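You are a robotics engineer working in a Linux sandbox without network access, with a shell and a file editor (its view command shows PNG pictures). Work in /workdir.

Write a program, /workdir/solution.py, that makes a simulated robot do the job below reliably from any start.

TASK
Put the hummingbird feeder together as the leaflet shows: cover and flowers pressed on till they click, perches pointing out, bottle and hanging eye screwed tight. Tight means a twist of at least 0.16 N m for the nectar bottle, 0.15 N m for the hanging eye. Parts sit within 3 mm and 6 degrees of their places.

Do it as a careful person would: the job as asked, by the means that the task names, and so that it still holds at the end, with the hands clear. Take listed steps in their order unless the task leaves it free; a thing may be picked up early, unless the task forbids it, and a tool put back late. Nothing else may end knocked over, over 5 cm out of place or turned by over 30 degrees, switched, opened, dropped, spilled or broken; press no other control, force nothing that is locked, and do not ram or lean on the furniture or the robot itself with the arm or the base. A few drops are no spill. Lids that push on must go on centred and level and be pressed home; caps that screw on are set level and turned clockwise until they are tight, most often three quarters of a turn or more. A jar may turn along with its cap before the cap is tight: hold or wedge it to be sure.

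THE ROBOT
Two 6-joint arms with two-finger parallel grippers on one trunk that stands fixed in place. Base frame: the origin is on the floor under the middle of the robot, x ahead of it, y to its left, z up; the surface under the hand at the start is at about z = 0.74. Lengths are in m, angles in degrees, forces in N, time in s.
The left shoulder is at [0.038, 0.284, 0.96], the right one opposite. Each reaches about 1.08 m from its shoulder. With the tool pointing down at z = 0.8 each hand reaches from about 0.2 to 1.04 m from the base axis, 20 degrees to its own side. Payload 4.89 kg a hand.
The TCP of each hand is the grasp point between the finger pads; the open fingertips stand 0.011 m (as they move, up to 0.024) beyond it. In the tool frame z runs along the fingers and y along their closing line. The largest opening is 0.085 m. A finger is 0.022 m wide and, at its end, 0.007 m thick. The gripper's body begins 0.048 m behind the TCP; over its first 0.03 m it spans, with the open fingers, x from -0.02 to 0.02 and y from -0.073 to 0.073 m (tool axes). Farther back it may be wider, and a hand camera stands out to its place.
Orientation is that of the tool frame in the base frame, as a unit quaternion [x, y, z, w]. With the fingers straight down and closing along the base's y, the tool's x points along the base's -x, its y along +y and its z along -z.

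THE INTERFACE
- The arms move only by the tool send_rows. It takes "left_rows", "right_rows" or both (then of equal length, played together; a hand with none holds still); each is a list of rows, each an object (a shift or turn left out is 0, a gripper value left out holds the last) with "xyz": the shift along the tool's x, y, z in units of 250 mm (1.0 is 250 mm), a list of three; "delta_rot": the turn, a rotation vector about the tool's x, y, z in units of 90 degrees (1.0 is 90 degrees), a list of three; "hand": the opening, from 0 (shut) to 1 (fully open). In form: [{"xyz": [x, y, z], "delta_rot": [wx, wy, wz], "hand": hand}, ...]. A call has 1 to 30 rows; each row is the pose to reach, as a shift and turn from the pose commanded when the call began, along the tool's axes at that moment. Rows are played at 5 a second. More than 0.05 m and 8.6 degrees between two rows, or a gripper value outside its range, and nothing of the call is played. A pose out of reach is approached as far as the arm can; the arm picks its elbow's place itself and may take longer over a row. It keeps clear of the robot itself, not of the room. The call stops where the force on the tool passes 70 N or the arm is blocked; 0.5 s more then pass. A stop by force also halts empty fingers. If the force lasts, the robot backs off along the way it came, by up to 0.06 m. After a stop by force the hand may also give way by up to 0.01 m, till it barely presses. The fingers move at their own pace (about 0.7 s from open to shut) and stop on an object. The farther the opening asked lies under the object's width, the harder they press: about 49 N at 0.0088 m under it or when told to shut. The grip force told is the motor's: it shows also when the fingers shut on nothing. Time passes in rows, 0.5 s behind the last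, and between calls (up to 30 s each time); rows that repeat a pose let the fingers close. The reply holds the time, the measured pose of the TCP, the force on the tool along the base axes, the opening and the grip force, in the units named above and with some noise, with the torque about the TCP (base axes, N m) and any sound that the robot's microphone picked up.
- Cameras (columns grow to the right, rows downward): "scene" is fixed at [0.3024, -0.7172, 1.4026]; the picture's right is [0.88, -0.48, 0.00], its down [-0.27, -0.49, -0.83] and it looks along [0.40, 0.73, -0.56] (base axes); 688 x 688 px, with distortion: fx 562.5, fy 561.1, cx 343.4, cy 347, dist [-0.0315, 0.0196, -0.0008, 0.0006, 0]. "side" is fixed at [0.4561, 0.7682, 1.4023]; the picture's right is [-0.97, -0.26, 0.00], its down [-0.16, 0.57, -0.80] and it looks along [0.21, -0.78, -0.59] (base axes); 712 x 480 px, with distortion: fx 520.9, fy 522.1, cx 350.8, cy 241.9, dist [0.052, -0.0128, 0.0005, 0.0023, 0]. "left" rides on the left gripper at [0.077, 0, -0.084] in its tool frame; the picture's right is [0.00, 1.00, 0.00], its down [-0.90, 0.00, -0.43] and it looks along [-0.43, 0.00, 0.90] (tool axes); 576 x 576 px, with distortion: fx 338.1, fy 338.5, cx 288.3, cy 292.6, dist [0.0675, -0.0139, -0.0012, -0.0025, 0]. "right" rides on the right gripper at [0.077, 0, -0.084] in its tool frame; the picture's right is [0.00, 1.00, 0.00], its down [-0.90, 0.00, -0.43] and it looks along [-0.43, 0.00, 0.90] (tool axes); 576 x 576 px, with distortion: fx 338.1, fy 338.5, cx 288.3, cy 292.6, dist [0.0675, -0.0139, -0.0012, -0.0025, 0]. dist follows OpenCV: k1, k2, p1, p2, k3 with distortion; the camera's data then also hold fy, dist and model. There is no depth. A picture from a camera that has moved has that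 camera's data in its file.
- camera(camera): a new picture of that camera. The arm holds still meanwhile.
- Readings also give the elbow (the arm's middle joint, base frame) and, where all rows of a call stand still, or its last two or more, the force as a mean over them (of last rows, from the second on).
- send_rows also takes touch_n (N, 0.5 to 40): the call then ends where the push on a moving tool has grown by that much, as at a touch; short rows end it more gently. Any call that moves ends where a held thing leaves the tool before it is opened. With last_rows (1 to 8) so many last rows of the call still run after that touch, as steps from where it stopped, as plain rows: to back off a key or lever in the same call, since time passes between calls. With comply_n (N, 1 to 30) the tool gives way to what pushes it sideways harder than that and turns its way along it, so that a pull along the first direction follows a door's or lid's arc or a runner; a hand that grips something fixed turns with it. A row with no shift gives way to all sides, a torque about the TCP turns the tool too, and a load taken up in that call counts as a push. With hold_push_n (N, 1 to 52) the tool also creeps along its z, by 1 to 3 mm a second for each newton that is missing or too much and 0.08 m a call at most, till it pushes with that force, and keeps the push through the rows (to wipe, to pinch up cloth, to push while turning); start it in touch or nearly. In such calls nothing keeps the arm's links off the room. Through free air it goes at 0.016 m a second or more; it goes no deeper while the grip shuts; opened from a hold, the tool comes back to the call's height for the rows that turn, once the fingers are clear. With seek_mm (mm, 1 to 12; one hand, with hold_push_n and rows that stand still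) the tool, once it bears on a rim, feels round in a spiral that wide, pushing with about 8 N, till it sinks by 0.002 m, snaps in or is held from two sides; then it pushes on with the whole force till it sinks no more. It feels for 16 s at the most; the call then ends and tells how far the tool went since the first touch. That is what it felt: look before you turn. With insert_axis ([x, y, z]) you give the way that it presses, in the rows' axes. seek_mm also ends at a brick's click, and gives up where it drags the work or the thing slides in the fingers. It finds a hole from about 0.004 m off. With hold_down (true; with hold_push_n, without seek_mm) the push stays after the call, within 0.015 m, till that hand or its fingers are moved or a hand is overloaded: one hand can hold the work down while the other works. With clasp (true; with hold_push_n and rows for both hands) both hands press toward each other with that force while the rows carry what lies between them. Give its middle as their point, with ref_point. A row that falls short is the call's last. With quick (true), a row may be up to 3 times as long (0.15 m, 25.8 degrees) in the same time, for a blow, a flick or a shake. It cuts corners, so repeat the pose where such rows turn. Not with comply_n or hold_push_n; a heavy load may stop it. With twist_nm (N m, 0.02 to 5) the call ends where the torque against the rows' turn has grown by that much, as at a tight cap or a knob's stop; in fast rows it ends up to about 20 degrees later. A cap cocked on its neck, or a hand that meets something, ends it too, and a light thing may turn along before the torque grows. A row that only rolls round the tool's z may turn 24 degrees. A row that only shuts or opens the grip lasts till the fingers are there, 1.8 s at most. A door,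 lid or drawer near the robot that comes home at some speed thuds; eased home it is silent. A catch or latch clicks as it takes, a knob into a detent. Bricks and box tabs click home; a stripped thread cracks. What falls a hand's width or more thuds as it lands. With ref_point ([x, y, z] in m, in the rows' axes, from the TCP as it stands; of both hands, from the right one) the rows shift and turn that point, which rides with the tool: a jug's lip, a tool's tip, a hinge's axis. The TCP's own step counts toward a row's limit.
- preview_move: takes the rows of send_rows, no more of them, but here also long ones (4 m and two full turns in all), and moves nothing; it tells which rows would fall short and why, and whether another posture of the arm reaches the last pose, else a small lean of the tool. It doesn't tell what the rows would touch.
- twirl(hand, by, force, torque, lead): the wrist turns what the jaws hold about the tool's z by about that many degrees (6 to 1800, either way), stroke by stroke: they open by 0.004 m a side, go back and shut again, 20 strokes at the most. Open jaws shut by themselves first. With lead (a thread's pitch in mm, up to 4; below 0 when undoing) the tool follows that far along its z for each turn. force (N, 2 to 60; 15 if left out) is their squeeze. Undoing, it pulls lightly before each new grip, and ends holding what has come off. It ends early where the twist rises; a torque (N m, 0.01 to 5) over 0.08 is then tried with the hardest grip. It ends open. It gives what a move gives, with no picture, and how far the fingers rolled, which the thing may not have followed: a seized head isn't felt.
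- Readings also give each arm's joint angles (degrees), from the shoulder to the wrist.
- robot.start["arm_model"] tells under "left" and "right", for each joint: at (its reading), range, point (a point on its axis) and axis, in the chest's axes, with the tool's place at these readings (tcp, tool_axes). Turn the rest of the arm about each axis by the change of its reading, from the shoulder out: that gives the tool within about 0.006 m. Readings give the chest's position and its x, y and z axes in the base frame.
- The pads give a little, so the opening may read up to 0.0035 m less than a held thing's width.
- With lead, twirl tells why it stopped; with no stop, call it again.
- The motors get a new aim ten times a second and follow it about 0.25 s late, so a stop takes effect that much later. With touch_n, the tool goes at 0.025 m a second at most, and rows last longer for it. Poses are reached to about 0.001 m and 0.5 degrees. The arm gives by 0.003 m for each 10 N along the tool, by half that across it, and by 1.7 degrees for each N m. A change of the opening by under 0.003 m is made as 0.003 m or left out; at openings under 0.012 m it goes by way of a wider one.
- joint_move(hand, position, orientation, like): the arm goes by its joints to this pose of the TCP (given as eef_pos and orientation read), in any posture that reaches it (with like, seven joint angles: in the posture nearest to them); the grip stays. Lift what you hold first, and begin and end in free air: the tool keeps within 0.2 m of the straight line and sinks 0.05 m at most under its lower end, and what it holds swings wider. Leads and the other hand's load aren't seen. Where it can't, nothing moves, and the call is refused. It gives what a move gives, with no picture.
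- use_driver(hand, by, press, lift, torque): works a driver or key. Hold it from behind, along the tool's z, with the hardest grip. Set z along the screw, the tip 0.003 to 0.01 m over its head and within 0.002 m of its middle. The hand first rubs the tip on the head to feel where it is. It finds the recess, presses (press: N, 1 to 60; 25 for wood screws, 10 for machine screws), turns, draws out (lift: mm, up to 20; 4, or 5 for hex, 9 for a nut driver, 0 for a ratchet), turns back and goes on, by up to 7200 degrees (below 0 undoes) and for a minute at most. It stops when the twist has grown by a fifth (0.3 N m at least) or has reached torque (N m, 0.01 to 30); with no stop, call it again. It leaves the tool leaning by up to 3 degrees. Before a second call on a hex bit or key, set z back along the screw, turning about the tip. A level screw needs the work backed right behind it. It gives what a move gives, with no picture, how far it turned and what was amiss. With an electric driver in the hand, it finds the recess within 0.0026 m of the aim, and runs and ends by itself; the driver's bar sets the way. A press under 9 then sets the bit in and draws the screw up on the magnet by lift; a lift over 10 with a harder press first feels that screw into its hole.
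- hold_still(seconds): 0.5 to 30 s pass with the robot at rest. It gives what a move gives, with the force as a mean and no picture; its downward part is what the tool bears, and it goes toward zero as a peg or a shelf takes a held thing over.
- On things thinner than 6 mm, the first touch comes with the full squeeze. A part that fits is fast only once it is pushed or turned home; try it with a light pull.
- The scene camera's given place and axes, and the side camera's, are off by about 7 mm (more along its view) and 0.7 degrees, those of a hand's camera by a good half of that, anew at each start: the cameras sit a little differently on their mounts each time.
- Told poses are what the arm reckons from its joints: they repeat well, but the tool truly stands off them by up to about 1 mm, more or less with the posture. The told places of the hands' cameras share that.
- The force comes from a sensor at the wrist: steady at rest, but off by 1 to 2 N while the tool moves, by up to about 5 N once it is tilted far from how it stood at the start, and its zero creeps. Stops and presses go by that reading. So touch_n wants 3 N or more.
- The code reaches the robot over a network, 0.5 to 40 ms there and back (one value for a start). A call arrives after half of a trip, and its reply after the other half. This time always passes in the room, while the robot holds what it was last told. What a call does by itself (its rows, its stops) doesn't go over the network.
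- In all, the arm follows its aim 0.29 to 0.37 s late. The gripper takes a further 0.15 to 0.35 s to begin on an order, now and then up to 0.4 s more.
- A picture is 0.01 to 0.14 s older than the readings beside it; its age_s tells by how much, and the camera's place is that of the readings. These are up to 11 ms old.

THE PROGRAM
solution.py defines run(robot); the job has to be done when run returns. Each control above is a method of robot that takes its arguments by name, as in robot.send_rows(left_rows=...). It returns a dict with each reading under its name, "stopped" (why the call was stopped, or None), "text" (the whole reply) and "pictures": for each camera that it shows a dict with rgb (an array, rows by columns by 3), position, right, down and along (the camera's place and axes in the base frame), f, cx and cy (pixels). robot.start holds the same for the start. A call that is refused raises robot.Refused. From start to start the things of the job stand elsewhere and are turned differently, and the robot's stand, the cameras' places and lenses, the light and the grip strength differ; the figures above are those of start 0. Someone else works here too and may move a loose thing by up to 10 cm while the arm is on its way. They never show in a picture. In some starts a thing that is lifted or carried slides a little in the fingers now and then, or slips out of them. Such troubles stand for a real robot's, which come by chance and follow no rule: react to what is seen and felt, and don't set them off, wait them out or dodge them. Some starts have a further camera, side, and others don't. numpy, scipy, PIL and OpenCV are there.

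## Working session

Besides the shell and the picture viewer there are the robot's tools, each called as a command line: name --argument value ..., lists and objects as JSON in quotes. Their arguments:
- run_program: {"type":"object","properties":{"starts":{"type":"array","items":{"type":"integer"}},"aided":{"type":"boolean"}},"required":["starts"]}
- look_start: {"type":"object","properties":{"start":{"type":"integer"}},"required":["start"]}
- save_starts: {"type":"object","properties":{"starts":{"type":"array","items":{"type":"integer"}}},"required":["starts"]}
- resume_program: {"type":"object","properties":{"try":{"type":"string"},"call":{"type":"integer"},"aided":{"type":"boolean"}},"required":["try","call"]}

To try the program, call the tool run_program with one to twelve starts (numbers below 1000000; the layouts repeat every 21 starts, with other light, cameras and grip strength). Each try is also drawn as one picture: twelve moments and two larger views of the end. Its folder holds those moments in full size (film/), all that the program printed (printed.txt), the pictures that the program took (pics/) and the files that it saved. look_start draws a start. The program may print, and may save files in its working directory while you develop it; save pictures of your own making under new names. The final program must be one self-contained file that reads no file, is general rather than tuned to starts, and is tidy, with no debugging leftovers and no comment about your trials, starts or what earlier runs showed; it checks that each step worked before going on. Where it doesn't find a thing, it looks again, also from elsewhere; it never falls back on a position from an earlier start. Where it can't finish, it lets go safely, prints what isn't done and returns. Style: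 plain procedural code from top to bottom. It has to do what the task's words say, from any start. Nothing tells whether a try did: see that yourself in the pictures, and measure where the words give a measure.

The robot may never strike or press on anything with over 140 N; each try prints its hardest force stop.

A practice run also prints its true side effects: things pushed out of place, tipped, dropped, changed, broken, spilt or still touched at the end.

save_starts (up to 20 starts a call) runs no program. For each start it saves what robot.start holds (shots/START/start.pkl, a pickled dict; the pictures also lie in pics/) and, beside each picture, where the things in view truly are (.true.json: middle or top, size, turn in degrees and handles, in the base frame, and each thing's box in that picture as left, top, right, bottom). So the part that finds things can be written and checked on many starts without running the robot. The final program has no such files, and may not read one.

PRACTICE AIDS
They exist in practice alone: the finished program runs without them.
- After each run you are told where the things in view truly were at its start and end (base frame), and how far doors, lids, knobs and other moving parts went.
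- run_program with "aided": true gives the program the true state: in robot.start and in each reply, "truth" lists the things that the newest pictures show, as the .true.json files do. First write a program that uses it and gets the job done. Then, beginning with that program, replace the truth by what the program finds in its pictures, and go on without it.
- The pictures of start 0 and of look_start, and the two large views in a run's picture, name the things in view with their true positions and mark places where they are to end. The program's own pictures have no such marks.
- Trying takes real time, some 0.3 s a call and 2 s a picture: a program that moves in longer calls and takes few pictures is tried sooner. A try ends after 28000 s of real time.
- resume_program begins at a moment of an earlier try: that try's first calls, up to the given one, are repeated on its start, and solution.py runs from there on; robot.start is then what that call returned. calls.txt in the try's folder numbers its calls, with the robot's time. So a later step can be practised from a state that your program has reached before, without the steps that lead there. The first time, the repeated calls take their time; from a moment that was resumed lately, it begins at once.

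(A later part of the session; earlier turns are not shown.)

```bash
cd /workdir; for f in runs/022_start0 runs/023_start0 runs/035_start17 runs/046_start45; do echo "== $f"; grep -i -E "tilt|tipped|lean" $f/printed.txt | tail -14 | cut -c1-220; done; for f in x*.py; do echo "--- $f: $(grep -c -i perch $f)"; done; cat dbg.py | head -60
```

```text
== runs/022_start0
[168|341s]  follow <basin [559.  -10.3 754. ] z[0.0, 0.0, 1.0]> #1 -> False like[0.66, 0.98] err[-0.  -0.3 -0. ] tilt0 yaw7.0
[186|365s]  add <basin [559.1  -9.8 753.8] z[-0.0, 0.0, 1.0]> -> True 0.83 err[ 0.1  0.2 -0.2] tilt0 yaw7.0
[188|368s]  measure_grip cover moved [ 0.2 -0.1  6.8] [ 0.4 -0.4  0.3] [0.79, 0.87]  err[-1.4 -1.3  3.1] tilt0 yaw-89.0
[192|375s]  follow <basin [559.1  -9.8 753.8] z[-0.0, 0.0, 1.0]> #1 -> False like[0.62, 0.98] err[ 0.1  0.2 -0.2] tilt0 yaw7.0
[210|400s]  add <basin [559.5  -9.8 753.9] z[-0.0, 0.0, 1.0]> -> True 0.82 err[ 0.5  0.2 -0.1] tilt0 yaw7.0
[212|404s]  measure_grip cover moved [-0.   0.1 -0. ] [0.  0.  0.1] [0.79, 0.87]  err[-1.5 -0.9  3.4] tilt0 yaw-90.0
[216|412s]  follow <basin [559.5  -9.8 753.9] z[-0.0, 0.0, 1.0]> #1 -> False like[0.57, 0.98] err[ 0.5  0.2 -0.1] tilt0 yaw7.0
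[234|437s]  add <basin [559.2  -9.9 753.9] z[-0.0, 0.0, 1.0]> -> True 0.83 err[ 0.2  0.1 -0.1] tilt0 yaw7.0
[236|440s]  measure_grip cover moved [-0.1  0.1  0.3] [ 0.1 -0.1 -0.1] [0.79, 0.87]  err[-1.6 -0.6  3.4] tilt0 yaw-88.0
[239|445s]   add <bottle [714.2 -68.5 803. ] z[0.0, 0.0, 1.0]> -> True 0.85 err[-182.8  176.5   35. ] tilt90 yaw-68.0
[239|445s]   add <bottle [ 616.8 -169.1  803. ] z[0.0, 0.0, 1.0]> -> True 0.66 err[-280.2   75.9   35. ] tilt90 yaw-68.0
[239|445s]  follow <basin [559.2  -9.9 753.9] z[-0.0, 0.0, 1.0]> #1 -> False like[0.6, 0.99] err[ 8.2 14.1 -0.1] tilt0 yaw-6.0
[257|469s]  add <basin [551.6 -23.5 753.7] z[-0.0, -0.0, 1.0]> -> True 0.58 err[ 0.6  0.5 -0.3] tilt0 yaw-6.0
[257|469s]  add <bottle [ 898.  -243.7  768.1] z[0.36, -0.93, 0.0]> -> True 0.65 err[1.  1.3 0.1] tilt90 yaw-68.0
== runs/023_start0
[261|456s]  follow <bottle [ 899.3 -244.   768. ] z[0.43, -0.9, -0.0]> #1 -> True like[0.75, 1.0] err[2.3 1.  0. ] tilt90 yaw-68.0
[269|472s]   measure_grip bottle moved [-0.6 -0.5  0.1] [ 1.7 -0.1  5.5] [0.73, 1.66]  err[0.2 0.9 0.4] tilt45 yaw-90.0
[275|481s]   measure_grip bottle moved [-0.4  0.3  0.8] [ 0.2 -0.  -1.4] [0.47, 0.66]  err[0.4 0.4 0.4] tilt45 yaw-90.0
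[278|488s]  measure_grip bottle moved [-0.   0.5  0.5] [ 0.1 -0.1 -0. ] [0.61, 0.64]  err[ 0.8  0.5 -0.2] tilt1 yaw-130.0
[278|488s]  follow <base [565.9  -9.6 764.2] z[-0.0, -0.0, 1.0]> #1 -> True like[0.89, 0.95] err[1.9 0.4 0.7] tilt0 yaw4.0
[320|573s]  follow <base [573.  -12.4 764.8] z[0.01, -0.01, 1.0]> #1 -> True like[0.78, 0.81] err[ 1.9 -0.4  1.3] tilt0 yaw8.0
[379|658s]  add <bottle [572.5 -55.4 768. ] z[-0.78, -0.63, 0.0]> -> True 0.55 err[  1.5 -43.4 -66. ] tilt0 yaw-118.0
[383|670s]   add <bottle [563.1 -19.  768. ] z[-0.78, -0.62, -0.0]> -> True 0.55 err[ -7.9  -7.  -66. ] tilt0 yaw-118.0
[387|681s]   add <bottle [590.1 -28.5 768. ] z[0.57, 0.82, 0.0]> -> True 0.56 err[ 19.1 -16.5 -66. ] tilt0 yaw-118.0
[391|695s]   add <bottle [564.4 -23.1 768. ] z[-0.8, -0.6, -0.0]> -> True 0.65 err[ -6.6 -11.1 -66. ] tilt0 yaw-118.0
[395|705s]   add <bottle [567.6  -0.5 768. ] z[-0.32, 0.95, -0.0]> -> True 0.56 err[ -3.4  11.5 -66. ] tilt0 yaw-118.0
[399|716s]   add <bottle [559.7  -9.6 768. ] z[-0.9, 0.43, 0.0]> -> True 0.56 err[-11.3   2.4 -66. ] tilt0 yaw-118.0
[403|726s]   add <bottle [593.2 -32.4 768. ] z[0.65, 0.76, 0.0]> -> True 0.58 err[ 22.2 -20.4 -66. ] tilt0 yaw-118.0
[407|740s]   add <bottle [559.8 -11.4 768. ] z[-0.98, -0.22, -0.0]> -> True 0.65 err[-11.2   0.6 -66. ] tilt0 yaw-118.0
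== runs/035_start17
    print(tag, round(r["clock"]), [(t["centre"], t["tilt"], t["yaw"]) for t in b], [(t["yaw"], t["tilt"], t["centre"][2]) for t in ps], flush=True)
== runs/046_start45
  out [564.7 -71.  937.3] lean 0.3 [-5.   3.9 30.8] [ 0.04  0.22 -0.01] T 0.94 125 750.3  []
  back [564.5 -70.8 937.2] lean 0.4 [-1.   0.2 29.4] [-0.01  0.2  -0.01] T 0.05 125 751.4  []
push 42 [564.5 -70.8 937.2] lean 0.3 [-1.8  0.5 39.4] [ 0.04  0.28 -0.01] T 0.06 125 752.5  []
  out [564.5 -70.8 937.2] lean 0.3 [-1.5  0.3 38.4] [ 0.03  0.17 -0.01] T 0.1 125 753.6  []
  out [564.6 -71.  937.2] lean 0.2 [-4.2  2.9 40.2] [ 0.03  0.28 -0.01] T 0.67 125 754.7  []
  out [564.8 -71.1 937.2] lean 0.3 [-6.5  5.4 40.9] [ 0.07  0.32 -0.01] T 1.22 125 755.8  []
  out [564.8 -71.1 937.2] lean 0.3 [-6.6  5.1 41. ] [ 0.12  0.32 -0.01] T 1.16 125 756.9  []
  back [564.4 -70.7 937.1] lean 0.5 [-0.5 -0.6 38.7] [ 0.04  0.26 -0.01] T 0.23 125 757.9  []
level 0 [563.5 -69.6 937.2] lean 0.4 [ 0.5 -0.6  0.2] [-0.08 -0.07 -0.01] T 0.03 125 761.3  []
level 20 [563.5 -69.6 937. ] lean 0.3 [-0.9  0.4 20.1] [0.06 0.13 0.  ] T 0.03 125 764.5  []
level 35 [563.3 -69.5 936.9] lean 0.5 [-0.4  0.4 34.8] [-0.01  0.15 -0.01] T 0.11 125 767.8  []
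level 48 [563.  -69.7 936.9] lean 0.7 [ 0.3  1.8 47.4] [ 0.04  0.27 -0.03] T 0.43 125 771.1  []
level 60 [563.7 -69.5 934. ] lean 0.8 [-2.4 -0.1  4.1] [0.06 0.08 0.01] T 0.36 125 774.9 stopped in row 2 (left hand): the force on the tool passed i []
up [564.1 -69.6 940.6] lean 0.8 [ 0.4  0.2 -2.9] [-0.04  0.09 -0.01] T 0.18 125 782.2  []
--- x1.py: 3
--- x10.py: 0
--- x11.py: 0
--- x2.py: 1
--- x3.py: 2
--- x4.py: 4
--- x5.py: 2
--- x6.py: 7
--- x7.py: 0
--- x8.py: 0
--- x9.py: 0


# ================================================================ debugging harness
import pickle, time, copy, traceback
DBG = {"n": 0, "depth": 0, "views": [], "calls": [], "states": {}, "truth": {}, "t0": time.process_time()}
np.set_printoptions(precision=1, suppress=True, linewidth=200)
NAMES = {'nectar basin': 'basin', 'feeder cover': 'cover', 'feeding flower': 'flower', 'perch': 'perch', 'nectar bottle': 'bottle',
         'ant moat': 'moat', 'hanging eye': 'eye', 'flower holder': 'flower holder', 'bottle holder': 'bottle holder'}


def say(*a):
    print(f"[{DBG['n']}|{world['reply']['clock']:.0f}s]" + " " * DBG["depth"], *a, file=DBG.setdefault("log", None) or DBG.__setitem__("log", open("trace.txt", "w")) or DBG["log"], flush=True)


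def brief(x):
    if isinstance(x, dict) and "kind" in x:
        return f"<{x['kind']} {middle_of(x['kind'], x['pose'])} z{np.round(x['pose'][:3, 2], 2).tolist()}>"
    if isinstance(x, dict) and "width" in x:
        return f"pinch(w{x['width']:.0f} low{int(x['low'])} l{x['lean']:.0f})"
    if isinstance(x, np.ndarray):
        return str(x[:3, 3]) if x.shape == (4, 4) else str(x)
    if isinstance(x, (list, tuple)):
        return "(" + " ".join(brief(y) for y in x) + ")" if len(x) <= 4 and not (x and isinstance(x[0], dict) and "rgb" in x[0]) and not (x and isinstance(x[0], np.ndarray)) else f"#{len(x)}"
    if isinstance(x, float):
        return f"{x:.2f}"
    return str(x)


def versus(thing):
    kind = thing["kind"]
    truth = [t for t in DBG["truth"] if NAMES.get(t["name"]) == ("basin" if kind == "base" else kind)]
    if not truth:
        return ""
    mine = placed(thing["pose"], 14 * UP) if kind == "base" else middle_of(kind, thing["pose"])
    t = min(truth, key=lambda t: norm(np.array(t["centre"]) * 1000 - mine))
    return f" err{mine - np.array(t['centre']) * 1000} tilt{t['tilt']} yaw{t['yaw']}"


class Spy:
    def __init__(self, robot):
        self.robot, self.start, self.Refused = robot, robot.start, robot.Refused

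    def __getattr__(self, name):
        def call(**kw):
            if DBG["n"] > 900:
                raise KeyError("too many calls")
            reply = getattr(self.robot, name)(**kw)
            DBG["n"] += 1
            if reply.get("truth"):
                DBG["truth"] = reply["truth"]
            if name == "camera":
                hand = kw["camera"]
                DBG["views"].append({"n": DBG["n"], "hand": hand, "tool": tool_of(hand) if hand in HANDS else None, "opening": opening_of(hand) if hand in HANDS else None,
                                     "truth": reply.get("truth"), "things": copy.deepcopy(things), "error": copy.deepcopy(world["mount error"]),
                                     "kinds": set(world["kinds"]), "stack": [f.name for f in traceback.extract_stack()[-14:-2] if f.name not in ("inner", "<listcomp>")]})
            else:
                DBG["calls"].append({"n": DBG["n"], "kw": kw, "reply": {k: v for k, v in reply.items() if k not in ("pictures", "truth")}})
                notes = [l for l in reply["text"].splitlines() if not l.startswith(("left_", "right_", "clock", "chest"))]
                if (reply["stopped"] and "touch_n" not in kw and "twist_nm" not in kw) or any("heard" in l for l in notes):
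                    say("   !!", reply["stopped"], [l for l in notes if "heard" in l])
```

```bash
cd /workdir && for f in $(grep -l -i perch x*.py); do echo "=== $f"; cat $f | cut -c1-170 | head -60; done | head -260
```

```text
=== x1.py


import pickle
def tp(tag):
    r = world["robot"].camera(camera="scene")
    b = [t for t in r["truth"] if t["name"] == "feeder cover"]
    ps = [t for t in r["truth"] if t["name"] == "perch"]
    print(tag, round(world["reply"]["clock"]), [(t["centre"], t["tilt"], t["yaw"]) for t in b], [(t["yaw"], t["tilt"], t["centre"][2]) for t in ps], flush=True)
def run(robot):
    w, th, hl = pickle.load(open("/workdir/runs/030_start17/meta.pkl", "rb"))["states"][262]
    world.update(w); things[:] = th; world["robot"] = robot; world["reply"] = robot.hold_still(seconds=0.5)
    tp("start")
    hand = "left"
    for k, (mode, way) in enumerate((("press", -1), ("press", 1), ("pinch", -1), ("pinch", 1))):
        base = foundation()
        follow(base, look_at(hand, base["pose"][:3, 3] + 30 * UP, 220))
        perch = mounted("perch")[k]
        pose = perch["pose"] @ inv(SAG)
        out = pose[:3, 0]
        print("==", mode, way, "yaw", np.degrees(np.arctan2(out[1], out[0])).round())
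        if mode == "press":
            tools = [pose @ shift(x=-1, z=28 + fingertip(0)) @ turn(z=y) @ DOWN for y in (0, 180)]
            tool = min(tools, key=lambda t: posture(hand, t))
            travel(hand, shift(z=20) @ tool, 0)
            rest = load_on(hand)
            send(hand, [shift(z=z) @ tool for z in np.arange(18, -4, -1.0)], touch_n=3)
            print(load_on(hand) - rest, tool_of(hand)[:3, 3] - tool[:3, 3])
            tp("pressed")
            move(hand, shift(*out * 2.5 * way) @ tool_of(hand), step=0.6)
            print(load_on(hand) - rest)
            tp("dragged")
            move(hand, shift(z=5) @ tool_of(hand), step=0.5)
        else:
            tools = [pose @ turn(z=y) @ leaning_pinch(12, 22, 11, 0) for y in (90, 270)]
            tool = min(tools, key=lambda t: posture(hand, t))
            travel(hand, shift(z=25) @ tool, 26)
            move(hand, tool, step=4.0)
            print(set_fingers(hand, 0))
            rest = load_on(hand)
            tp("pinched")
            move(hand, shift(*out * 2.5 * way - 1.5 * UP) @ tool_of(hand), step=0.6)
            print(load_on(hand) - rest)
            tp("dragged")
            set_fingers(hand, 20)
        tp("let go")
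        world["reply"] = robot.hold_still(seconds=3); tp("3 s")
        world["reply"] = robot.hold_still(seconds=20); tp("23 s")
        move(hand, shift(z=40) @ tool_of(hand))
=== x2.py


import pickle
def tp():
    r = world["robot"].camera(camera="scene")
    b = [t for t in r["truth"] if t["name"] == "feeder cover"]
    ps = [t for t in r["truth"] if t["name"] == "perch"]
    return [t["tilt"] for t in b], [t["tilt"] for t in ps]
def run(robot):
    w, th, hl = pickle.load(open("/workdir/runs/030_start17/meta.pkl", "rb"))["states"][262]
    world.update(w); things[:] = th; world["robot"] = robot; world["reply"] = robot.hold_still(seconds=0.5)
    hand = "left"
    base = foundation()
    follow(base, look_at(hand, base["pose"][:3, 3] + 30 * UP, 220))
    cover = base["pose"] @ SEATS["cover"][0]
    tools = [cover @ turn(z=y) @ leaning_pinch(38, 17, 11, 0) for y in (45, 135, 225, 315)]
    tool = min(tools, key=lambda t: posture(hand, t))
    travel(hand, shift(z=25) @ tool, 46)
    move(hand, tool, step=4.0)
    print(set_fingers(hand, 0))
    zero = tool_of(hand)
    up = shift(z=12) @ zero
    move(hand, up, step=4.0)
    axis = base["pose"][:3, 0]
    out = []
    for a in np.arange(-1.2, 1.21, 0.06):
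        move(hand, shift(z=6) @ about(up[:3, 3], turn(*axis * (a + 3))) @ up)
        goal = about(up[:3, 3], turn(*axis * a)) @ up
        send(hand, [goal] * 3)
        got = turn_of(tool_of(hand) @ inv(zero))
        out.append((round(float(got @ axis), 2), round(float(got @ base["pose"][:3, 1]), 2), *tp()))
    for o in sorted(out):
        print(*o)
=== x3.py


import pickle
def tp(tag):
    r = world["robot"].camera(camera="scene")
    b = [t for t in r["truth"] if t["name"] == "feeder cover"]
    ps = [t for t in r["truth"] if t["name"] == "perch"]
    print(tag, round(world["reply"]["clock"]), [(t["centre"], t["tilt"]) for t in b], [(t["tilt"], t["centre"][2]) for t in ps], "click" * world["clicked"], flush=True)
def run(robot):
    w, th, hl = pickle.load(open("/workdir/runs/030_start17/meta.pkl", "rb"))["states"][262]
    world.update(w); things[:] = th; world["robot"] = robot; world["reply"] = robot.hold_still(seconds=0.5); world["clicked"] = False
    hand = "left"
    for k, way in enumerate(((-1, 0), (-1, 1), (1, 0), (-1, -1))):
        base = foundation()
        follow(base, look_at(hand, base["pose"][:3, 3] + 30 * UP, 220))
        pose = mounted("perch")[k]["pose"] @ inv(SAG)
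        out, side = pose[:3, 0], pose[:3, 1]
        print("==", way, "yaw", np.degrees(np.arctan2(out[1], out[0])).round())
        tools = [pose @ SAG @ turn(z=y) @ leaning_pinch(12, 17, 11, 0) for y in (0, 180)]
        tool = min(tools, key=lambda t: posture(hand, t))
        travel(hand, shift(z=25) @ tool, 26)
        move(hand, tool, step=4.0)
        set_fingers(hand, 0)
        rest = load_on(hand)
        level = pose @ inv(pose @ SAG) @ tool
        move(hand, shift(z=1.5) @ level, step=0.6)
        move(hand, shift(*3 * (way[0] * out + way[1] * side)) @ level, step=0.6)
        bear_down(hand, 4, rest)
        print(load_on(hand) - rest, opening_of(hand))
        tp("seated")
        set_fingers(hand, 19)
        tp("let go")
        world["reply"] = robot.hold_still(seconds=10); tp("10 s")
        move(hand, shift(z=40) @ tool_of(hand))
=== x4.py


import pickle
def tp(tag):
    out = {}
    for cam in ("side", "scene"):
        r = world["robot"].camera(camera=cam)
        out |= {(t["name"][-5:], round(t["yaw"] / 10)): (t["tilt"], t["centre"][2]) for t in r["truth"] if t["name"] in ("perch", "feeder cover")}
    print(tag, round(world["reply"]["clock"]), out, "click" * world["clicked"], flush=True)
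def run(robot):
    w, th, hl = pickle.load(open("/workdir/runs/030_start17/meta.pkl", "rb"))["states"][262]
    world.update(w); things[:] = th; world["robot"] = robot; world["reply"] = robot.hold_still(seconds=0.5); world["clicked"] = False
    base = foundation()
    follow(base, look_at("left", base["pose"][:3, 3] + 30 * UP, 220))
    perch = min(mounted("perch"), key=lambda t: t["pose"][1, 3])
    pose = perch["pose"] @ inv(SAG)
    out = pose[:3, 0]
    print("out", out)
    # left fingertips lean on the far side of the cover
    spot = base["pose"] @ perch["seat"] @ inv(SAG) @ shift(-115, 0, 27.5)
    lean = spot @ turn(y=-35) @ turn(z=180) @ DOWN @ shift(z=-fingertip(0) - 6)
    print(lean[:3, 2], lean[:3, 0], travel("left", shift(z=25) @ lean, 0))
    rest = load_on("left")
    send("left", [shift(z=z) @ lean for z in np.arange(23, -8, -1.5)], touch_n=4)
    bear_down("left", 22, rest)
    print("left", load_on("left") - rest, tool_of("left")[:3, 3] - lean[:3, 3])
    hand = "right"
    tools = [pose @ shift(z=28 + fingertip(0)) @ turn(z=y) @ DOWN for y in (0, 180)]
    tool = min(tools, key=lambda t: -t[:3, 0] @ out)
    print(travel(hand, shift(z=20) @ tool, 0, alone=False))
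    rest = load_on(hand)
    send(hand, [shift(z=z) @ tool for z in np.arange(18, -4, -1.0)], touch_n=3)
    for force in (8, 16, 25, 35, 45, 55, 62):
        bear_down(hand, force, rest)
        world["reply"] = robot.hold_still(seconds=2)
        print(force, load_on(hand) - rest, (tool_of(hand)[:3, 3] - tool[:3, 3]).round(1))
        tp("  pressed")
    bear_down(hand, 5, rest)
    move(hand, shift(z=40) @ tool_of(hand), step=3.0)
    tp("let go")
    move("left", shift(z=60) @ tool_of("left"), step=5.0)
    tp("both off")
=== x5.py


import pickle
def tp(tag):
    r = world["robot"].camera(camera="scene")
    b = [t for t in r["truth"] if t["name"] == "feeder cover"][0]
    ps = [t for t in r["truth"] if t["name"] == "perch"]
    print(tag, round(world["reply"]["clock"]), b["yaw"], [(int((t["yaw"] - b["yaw"] + 45) % 90 - 45), t["tilt"], round(t["centre"][2] * 1000)) for t in ps], flush=True)
def run(robot):
    w, th, hl = pickle.load(open("/workdir/runs/030_start17/meta.pkl", "rb"))["states"][262]
    world.update(w); things[:] = th; world["robot"] = robot; world["reply"] = robot.hold_still(seconds=0.5); world["clicked"] = False
    hand = "left"
    for k, twist in enumerate((5, -7, 9, -12)):
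        base = foundation()
        follow(base, look_at(hand, base["pose"][:3, 3] + 30 * UP, 220))
        pose = mounted("perch")[k]["pose"] @ inv(SAG)
        out, side = pose[:3, 0], pose[:3, 1]
        print("==", twist, "yaw", np.degrees(np.arctan2(out[1], out[0])).round())
        tools = [pose @ SAG @ turn(z=y) @ leaning_pinch(12, 17, 11, 0) for y in (0, 180)]
        tool = min(tools, key=lambda t: posture(hand, t))
        travel(hand, shift(z=25) @ tool, 26)
        move(hand, tool, step=4.0)
        set_fingers(hand, 0)
        rest = load_on(hand)
        level = pose @ inv(pose @ SAG) @ tool
        move(hand, level, step=0.6)
        tp("level")
        send(hand, [about(pose[:3, 3], turn(z=a)) @ level for a in list(np.linspace(0, twist, 6)[1:]) + [twist]])
        print(load_on(hand) - rest, opening_of(hand))
        tp("twisted")
        set_fingers(hand, 21)
        tp("let go")
        world["reply"] = robot.hold_still(seconds=10); tp("10 s")
        move(hand, shift(z=40) @ tool_of(hand))
    for _ in range(3):
        world["reply"] = robot.hold_still(seconds=30); tp("later")
=== x6.py


import pickle
def state():
    r = world["robot"].camera(camera="side")
    b = [t for t in r["truth"] if t["name"] == "feeder cover"]
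    ps = [t for t in r["truth"] if t["name"] == "perch"]
    if len(ps) < 4 or not b:
        r = world["robot"].camera(camera="scene")
        b += [t for t in r["truth"] if t["name"] == "feeder cover"]
        ps += [t for t in r["truth"] if t["name"] == "perch"]
    out = []
    for perch in mounted("perch"):
        at = middle_of("perch", perch["pose"])
        t = [t for t in ps if norm(np.array(t["centre"]) * 1000 - at) < 30]
        out.append(f'{int((t[0]["yaw"] - b[0]["yaw"] + 45) % 90 - 45)}/{t[0]["tilt"]}' if t and b else "?")
    return " ".join(out)
def start(run_name, call):
    w, th, hl = pickle.load(open(f"/workdir/runs/{run_name}/meta.pkl", "rb"))["states"][call]
    return w, th
def trial(hand, k, twist, back=0.0, radial=0.0, dz=0.0, wait=8):
    base = foundation()
    perch = mounted("perch")[k]
    def tools():
        pose = perch["pose"] @ inv(SAG)
        options = [pose @ turn(z=y) @ leaning_pinch(12, 16, 11, lean) for y in (0, 180) for lean in (-15, 15, -25, 25)]
        options = [t for t in options if t[:3, 2] @ pose[:3, 0] < 0]
        best = min(options, key=lambda t: posture(hand, t) + strain(hand, t, backed(t, 45), 12, 26, obstacles(perch)))
        return pose, pose @ SAG @ inv(pose) @ best
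    pose, tool = tools()
    travel(hand, backed(tool, 55), 26)
    follow(base, [look(hand)])
    pose, tool = tools()
    move(hand, backed(tool, 20))
    move(hand, tool, step=4.0)
    set_fingers(hand, 0)
    rest = load_on(hand)
    level = shift(*pose[:3, 0] * radial + dz * UP) @ pose @ about((0, 0, 8), turn(y=-back)) @ inv(pose @ SAG) @ tool
    send(hand, between(tool_of(hand), level, 0.6, 2.0) + [about(pose[:3, 3], turn(z=a)) @ level for a in list(np.linspace(0, twist, 6)[1:]) + [twist]])
    load = load_on(hand) - rest
    a = state()
    set_fingers(hand, 21)
    move(hand, backed(tool, 55), step=10.0)
    b = state()
    world["reply"] = world["robot"].hold_still(seconds=wait)
    print(f"k{k} {twist} {back} {radial} {dz} {load.round(2).tolist()} | {a} | {b} | {state()}", flush=True)
def setup(robot):
    w, th = start("030_start17", 350)
    world.update(w); things[:] = th; world["robot"] = robot; world["reply"] = robot.hold_still(seconds=0.5); world["clicked"] = False
    for t in loose("eye"): forget(t)
    base = foundation()
    follow(base, look_at("left", base["pose"][:3, 3] + 30 * UP, 280, 0, (0, 0)))
def run(robot):
    setup(robot)
    for twist, back, radial, dz in ((-7, 0, 0, 0), (7, 0, 0, 0), (-9, 0, 0, -0.7), (-7, 2, 0, -0.4), (-7, 0, -1, -0.4)):
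        for k in range(4):
            trial("left", k, twist, back, radial, dz)
```

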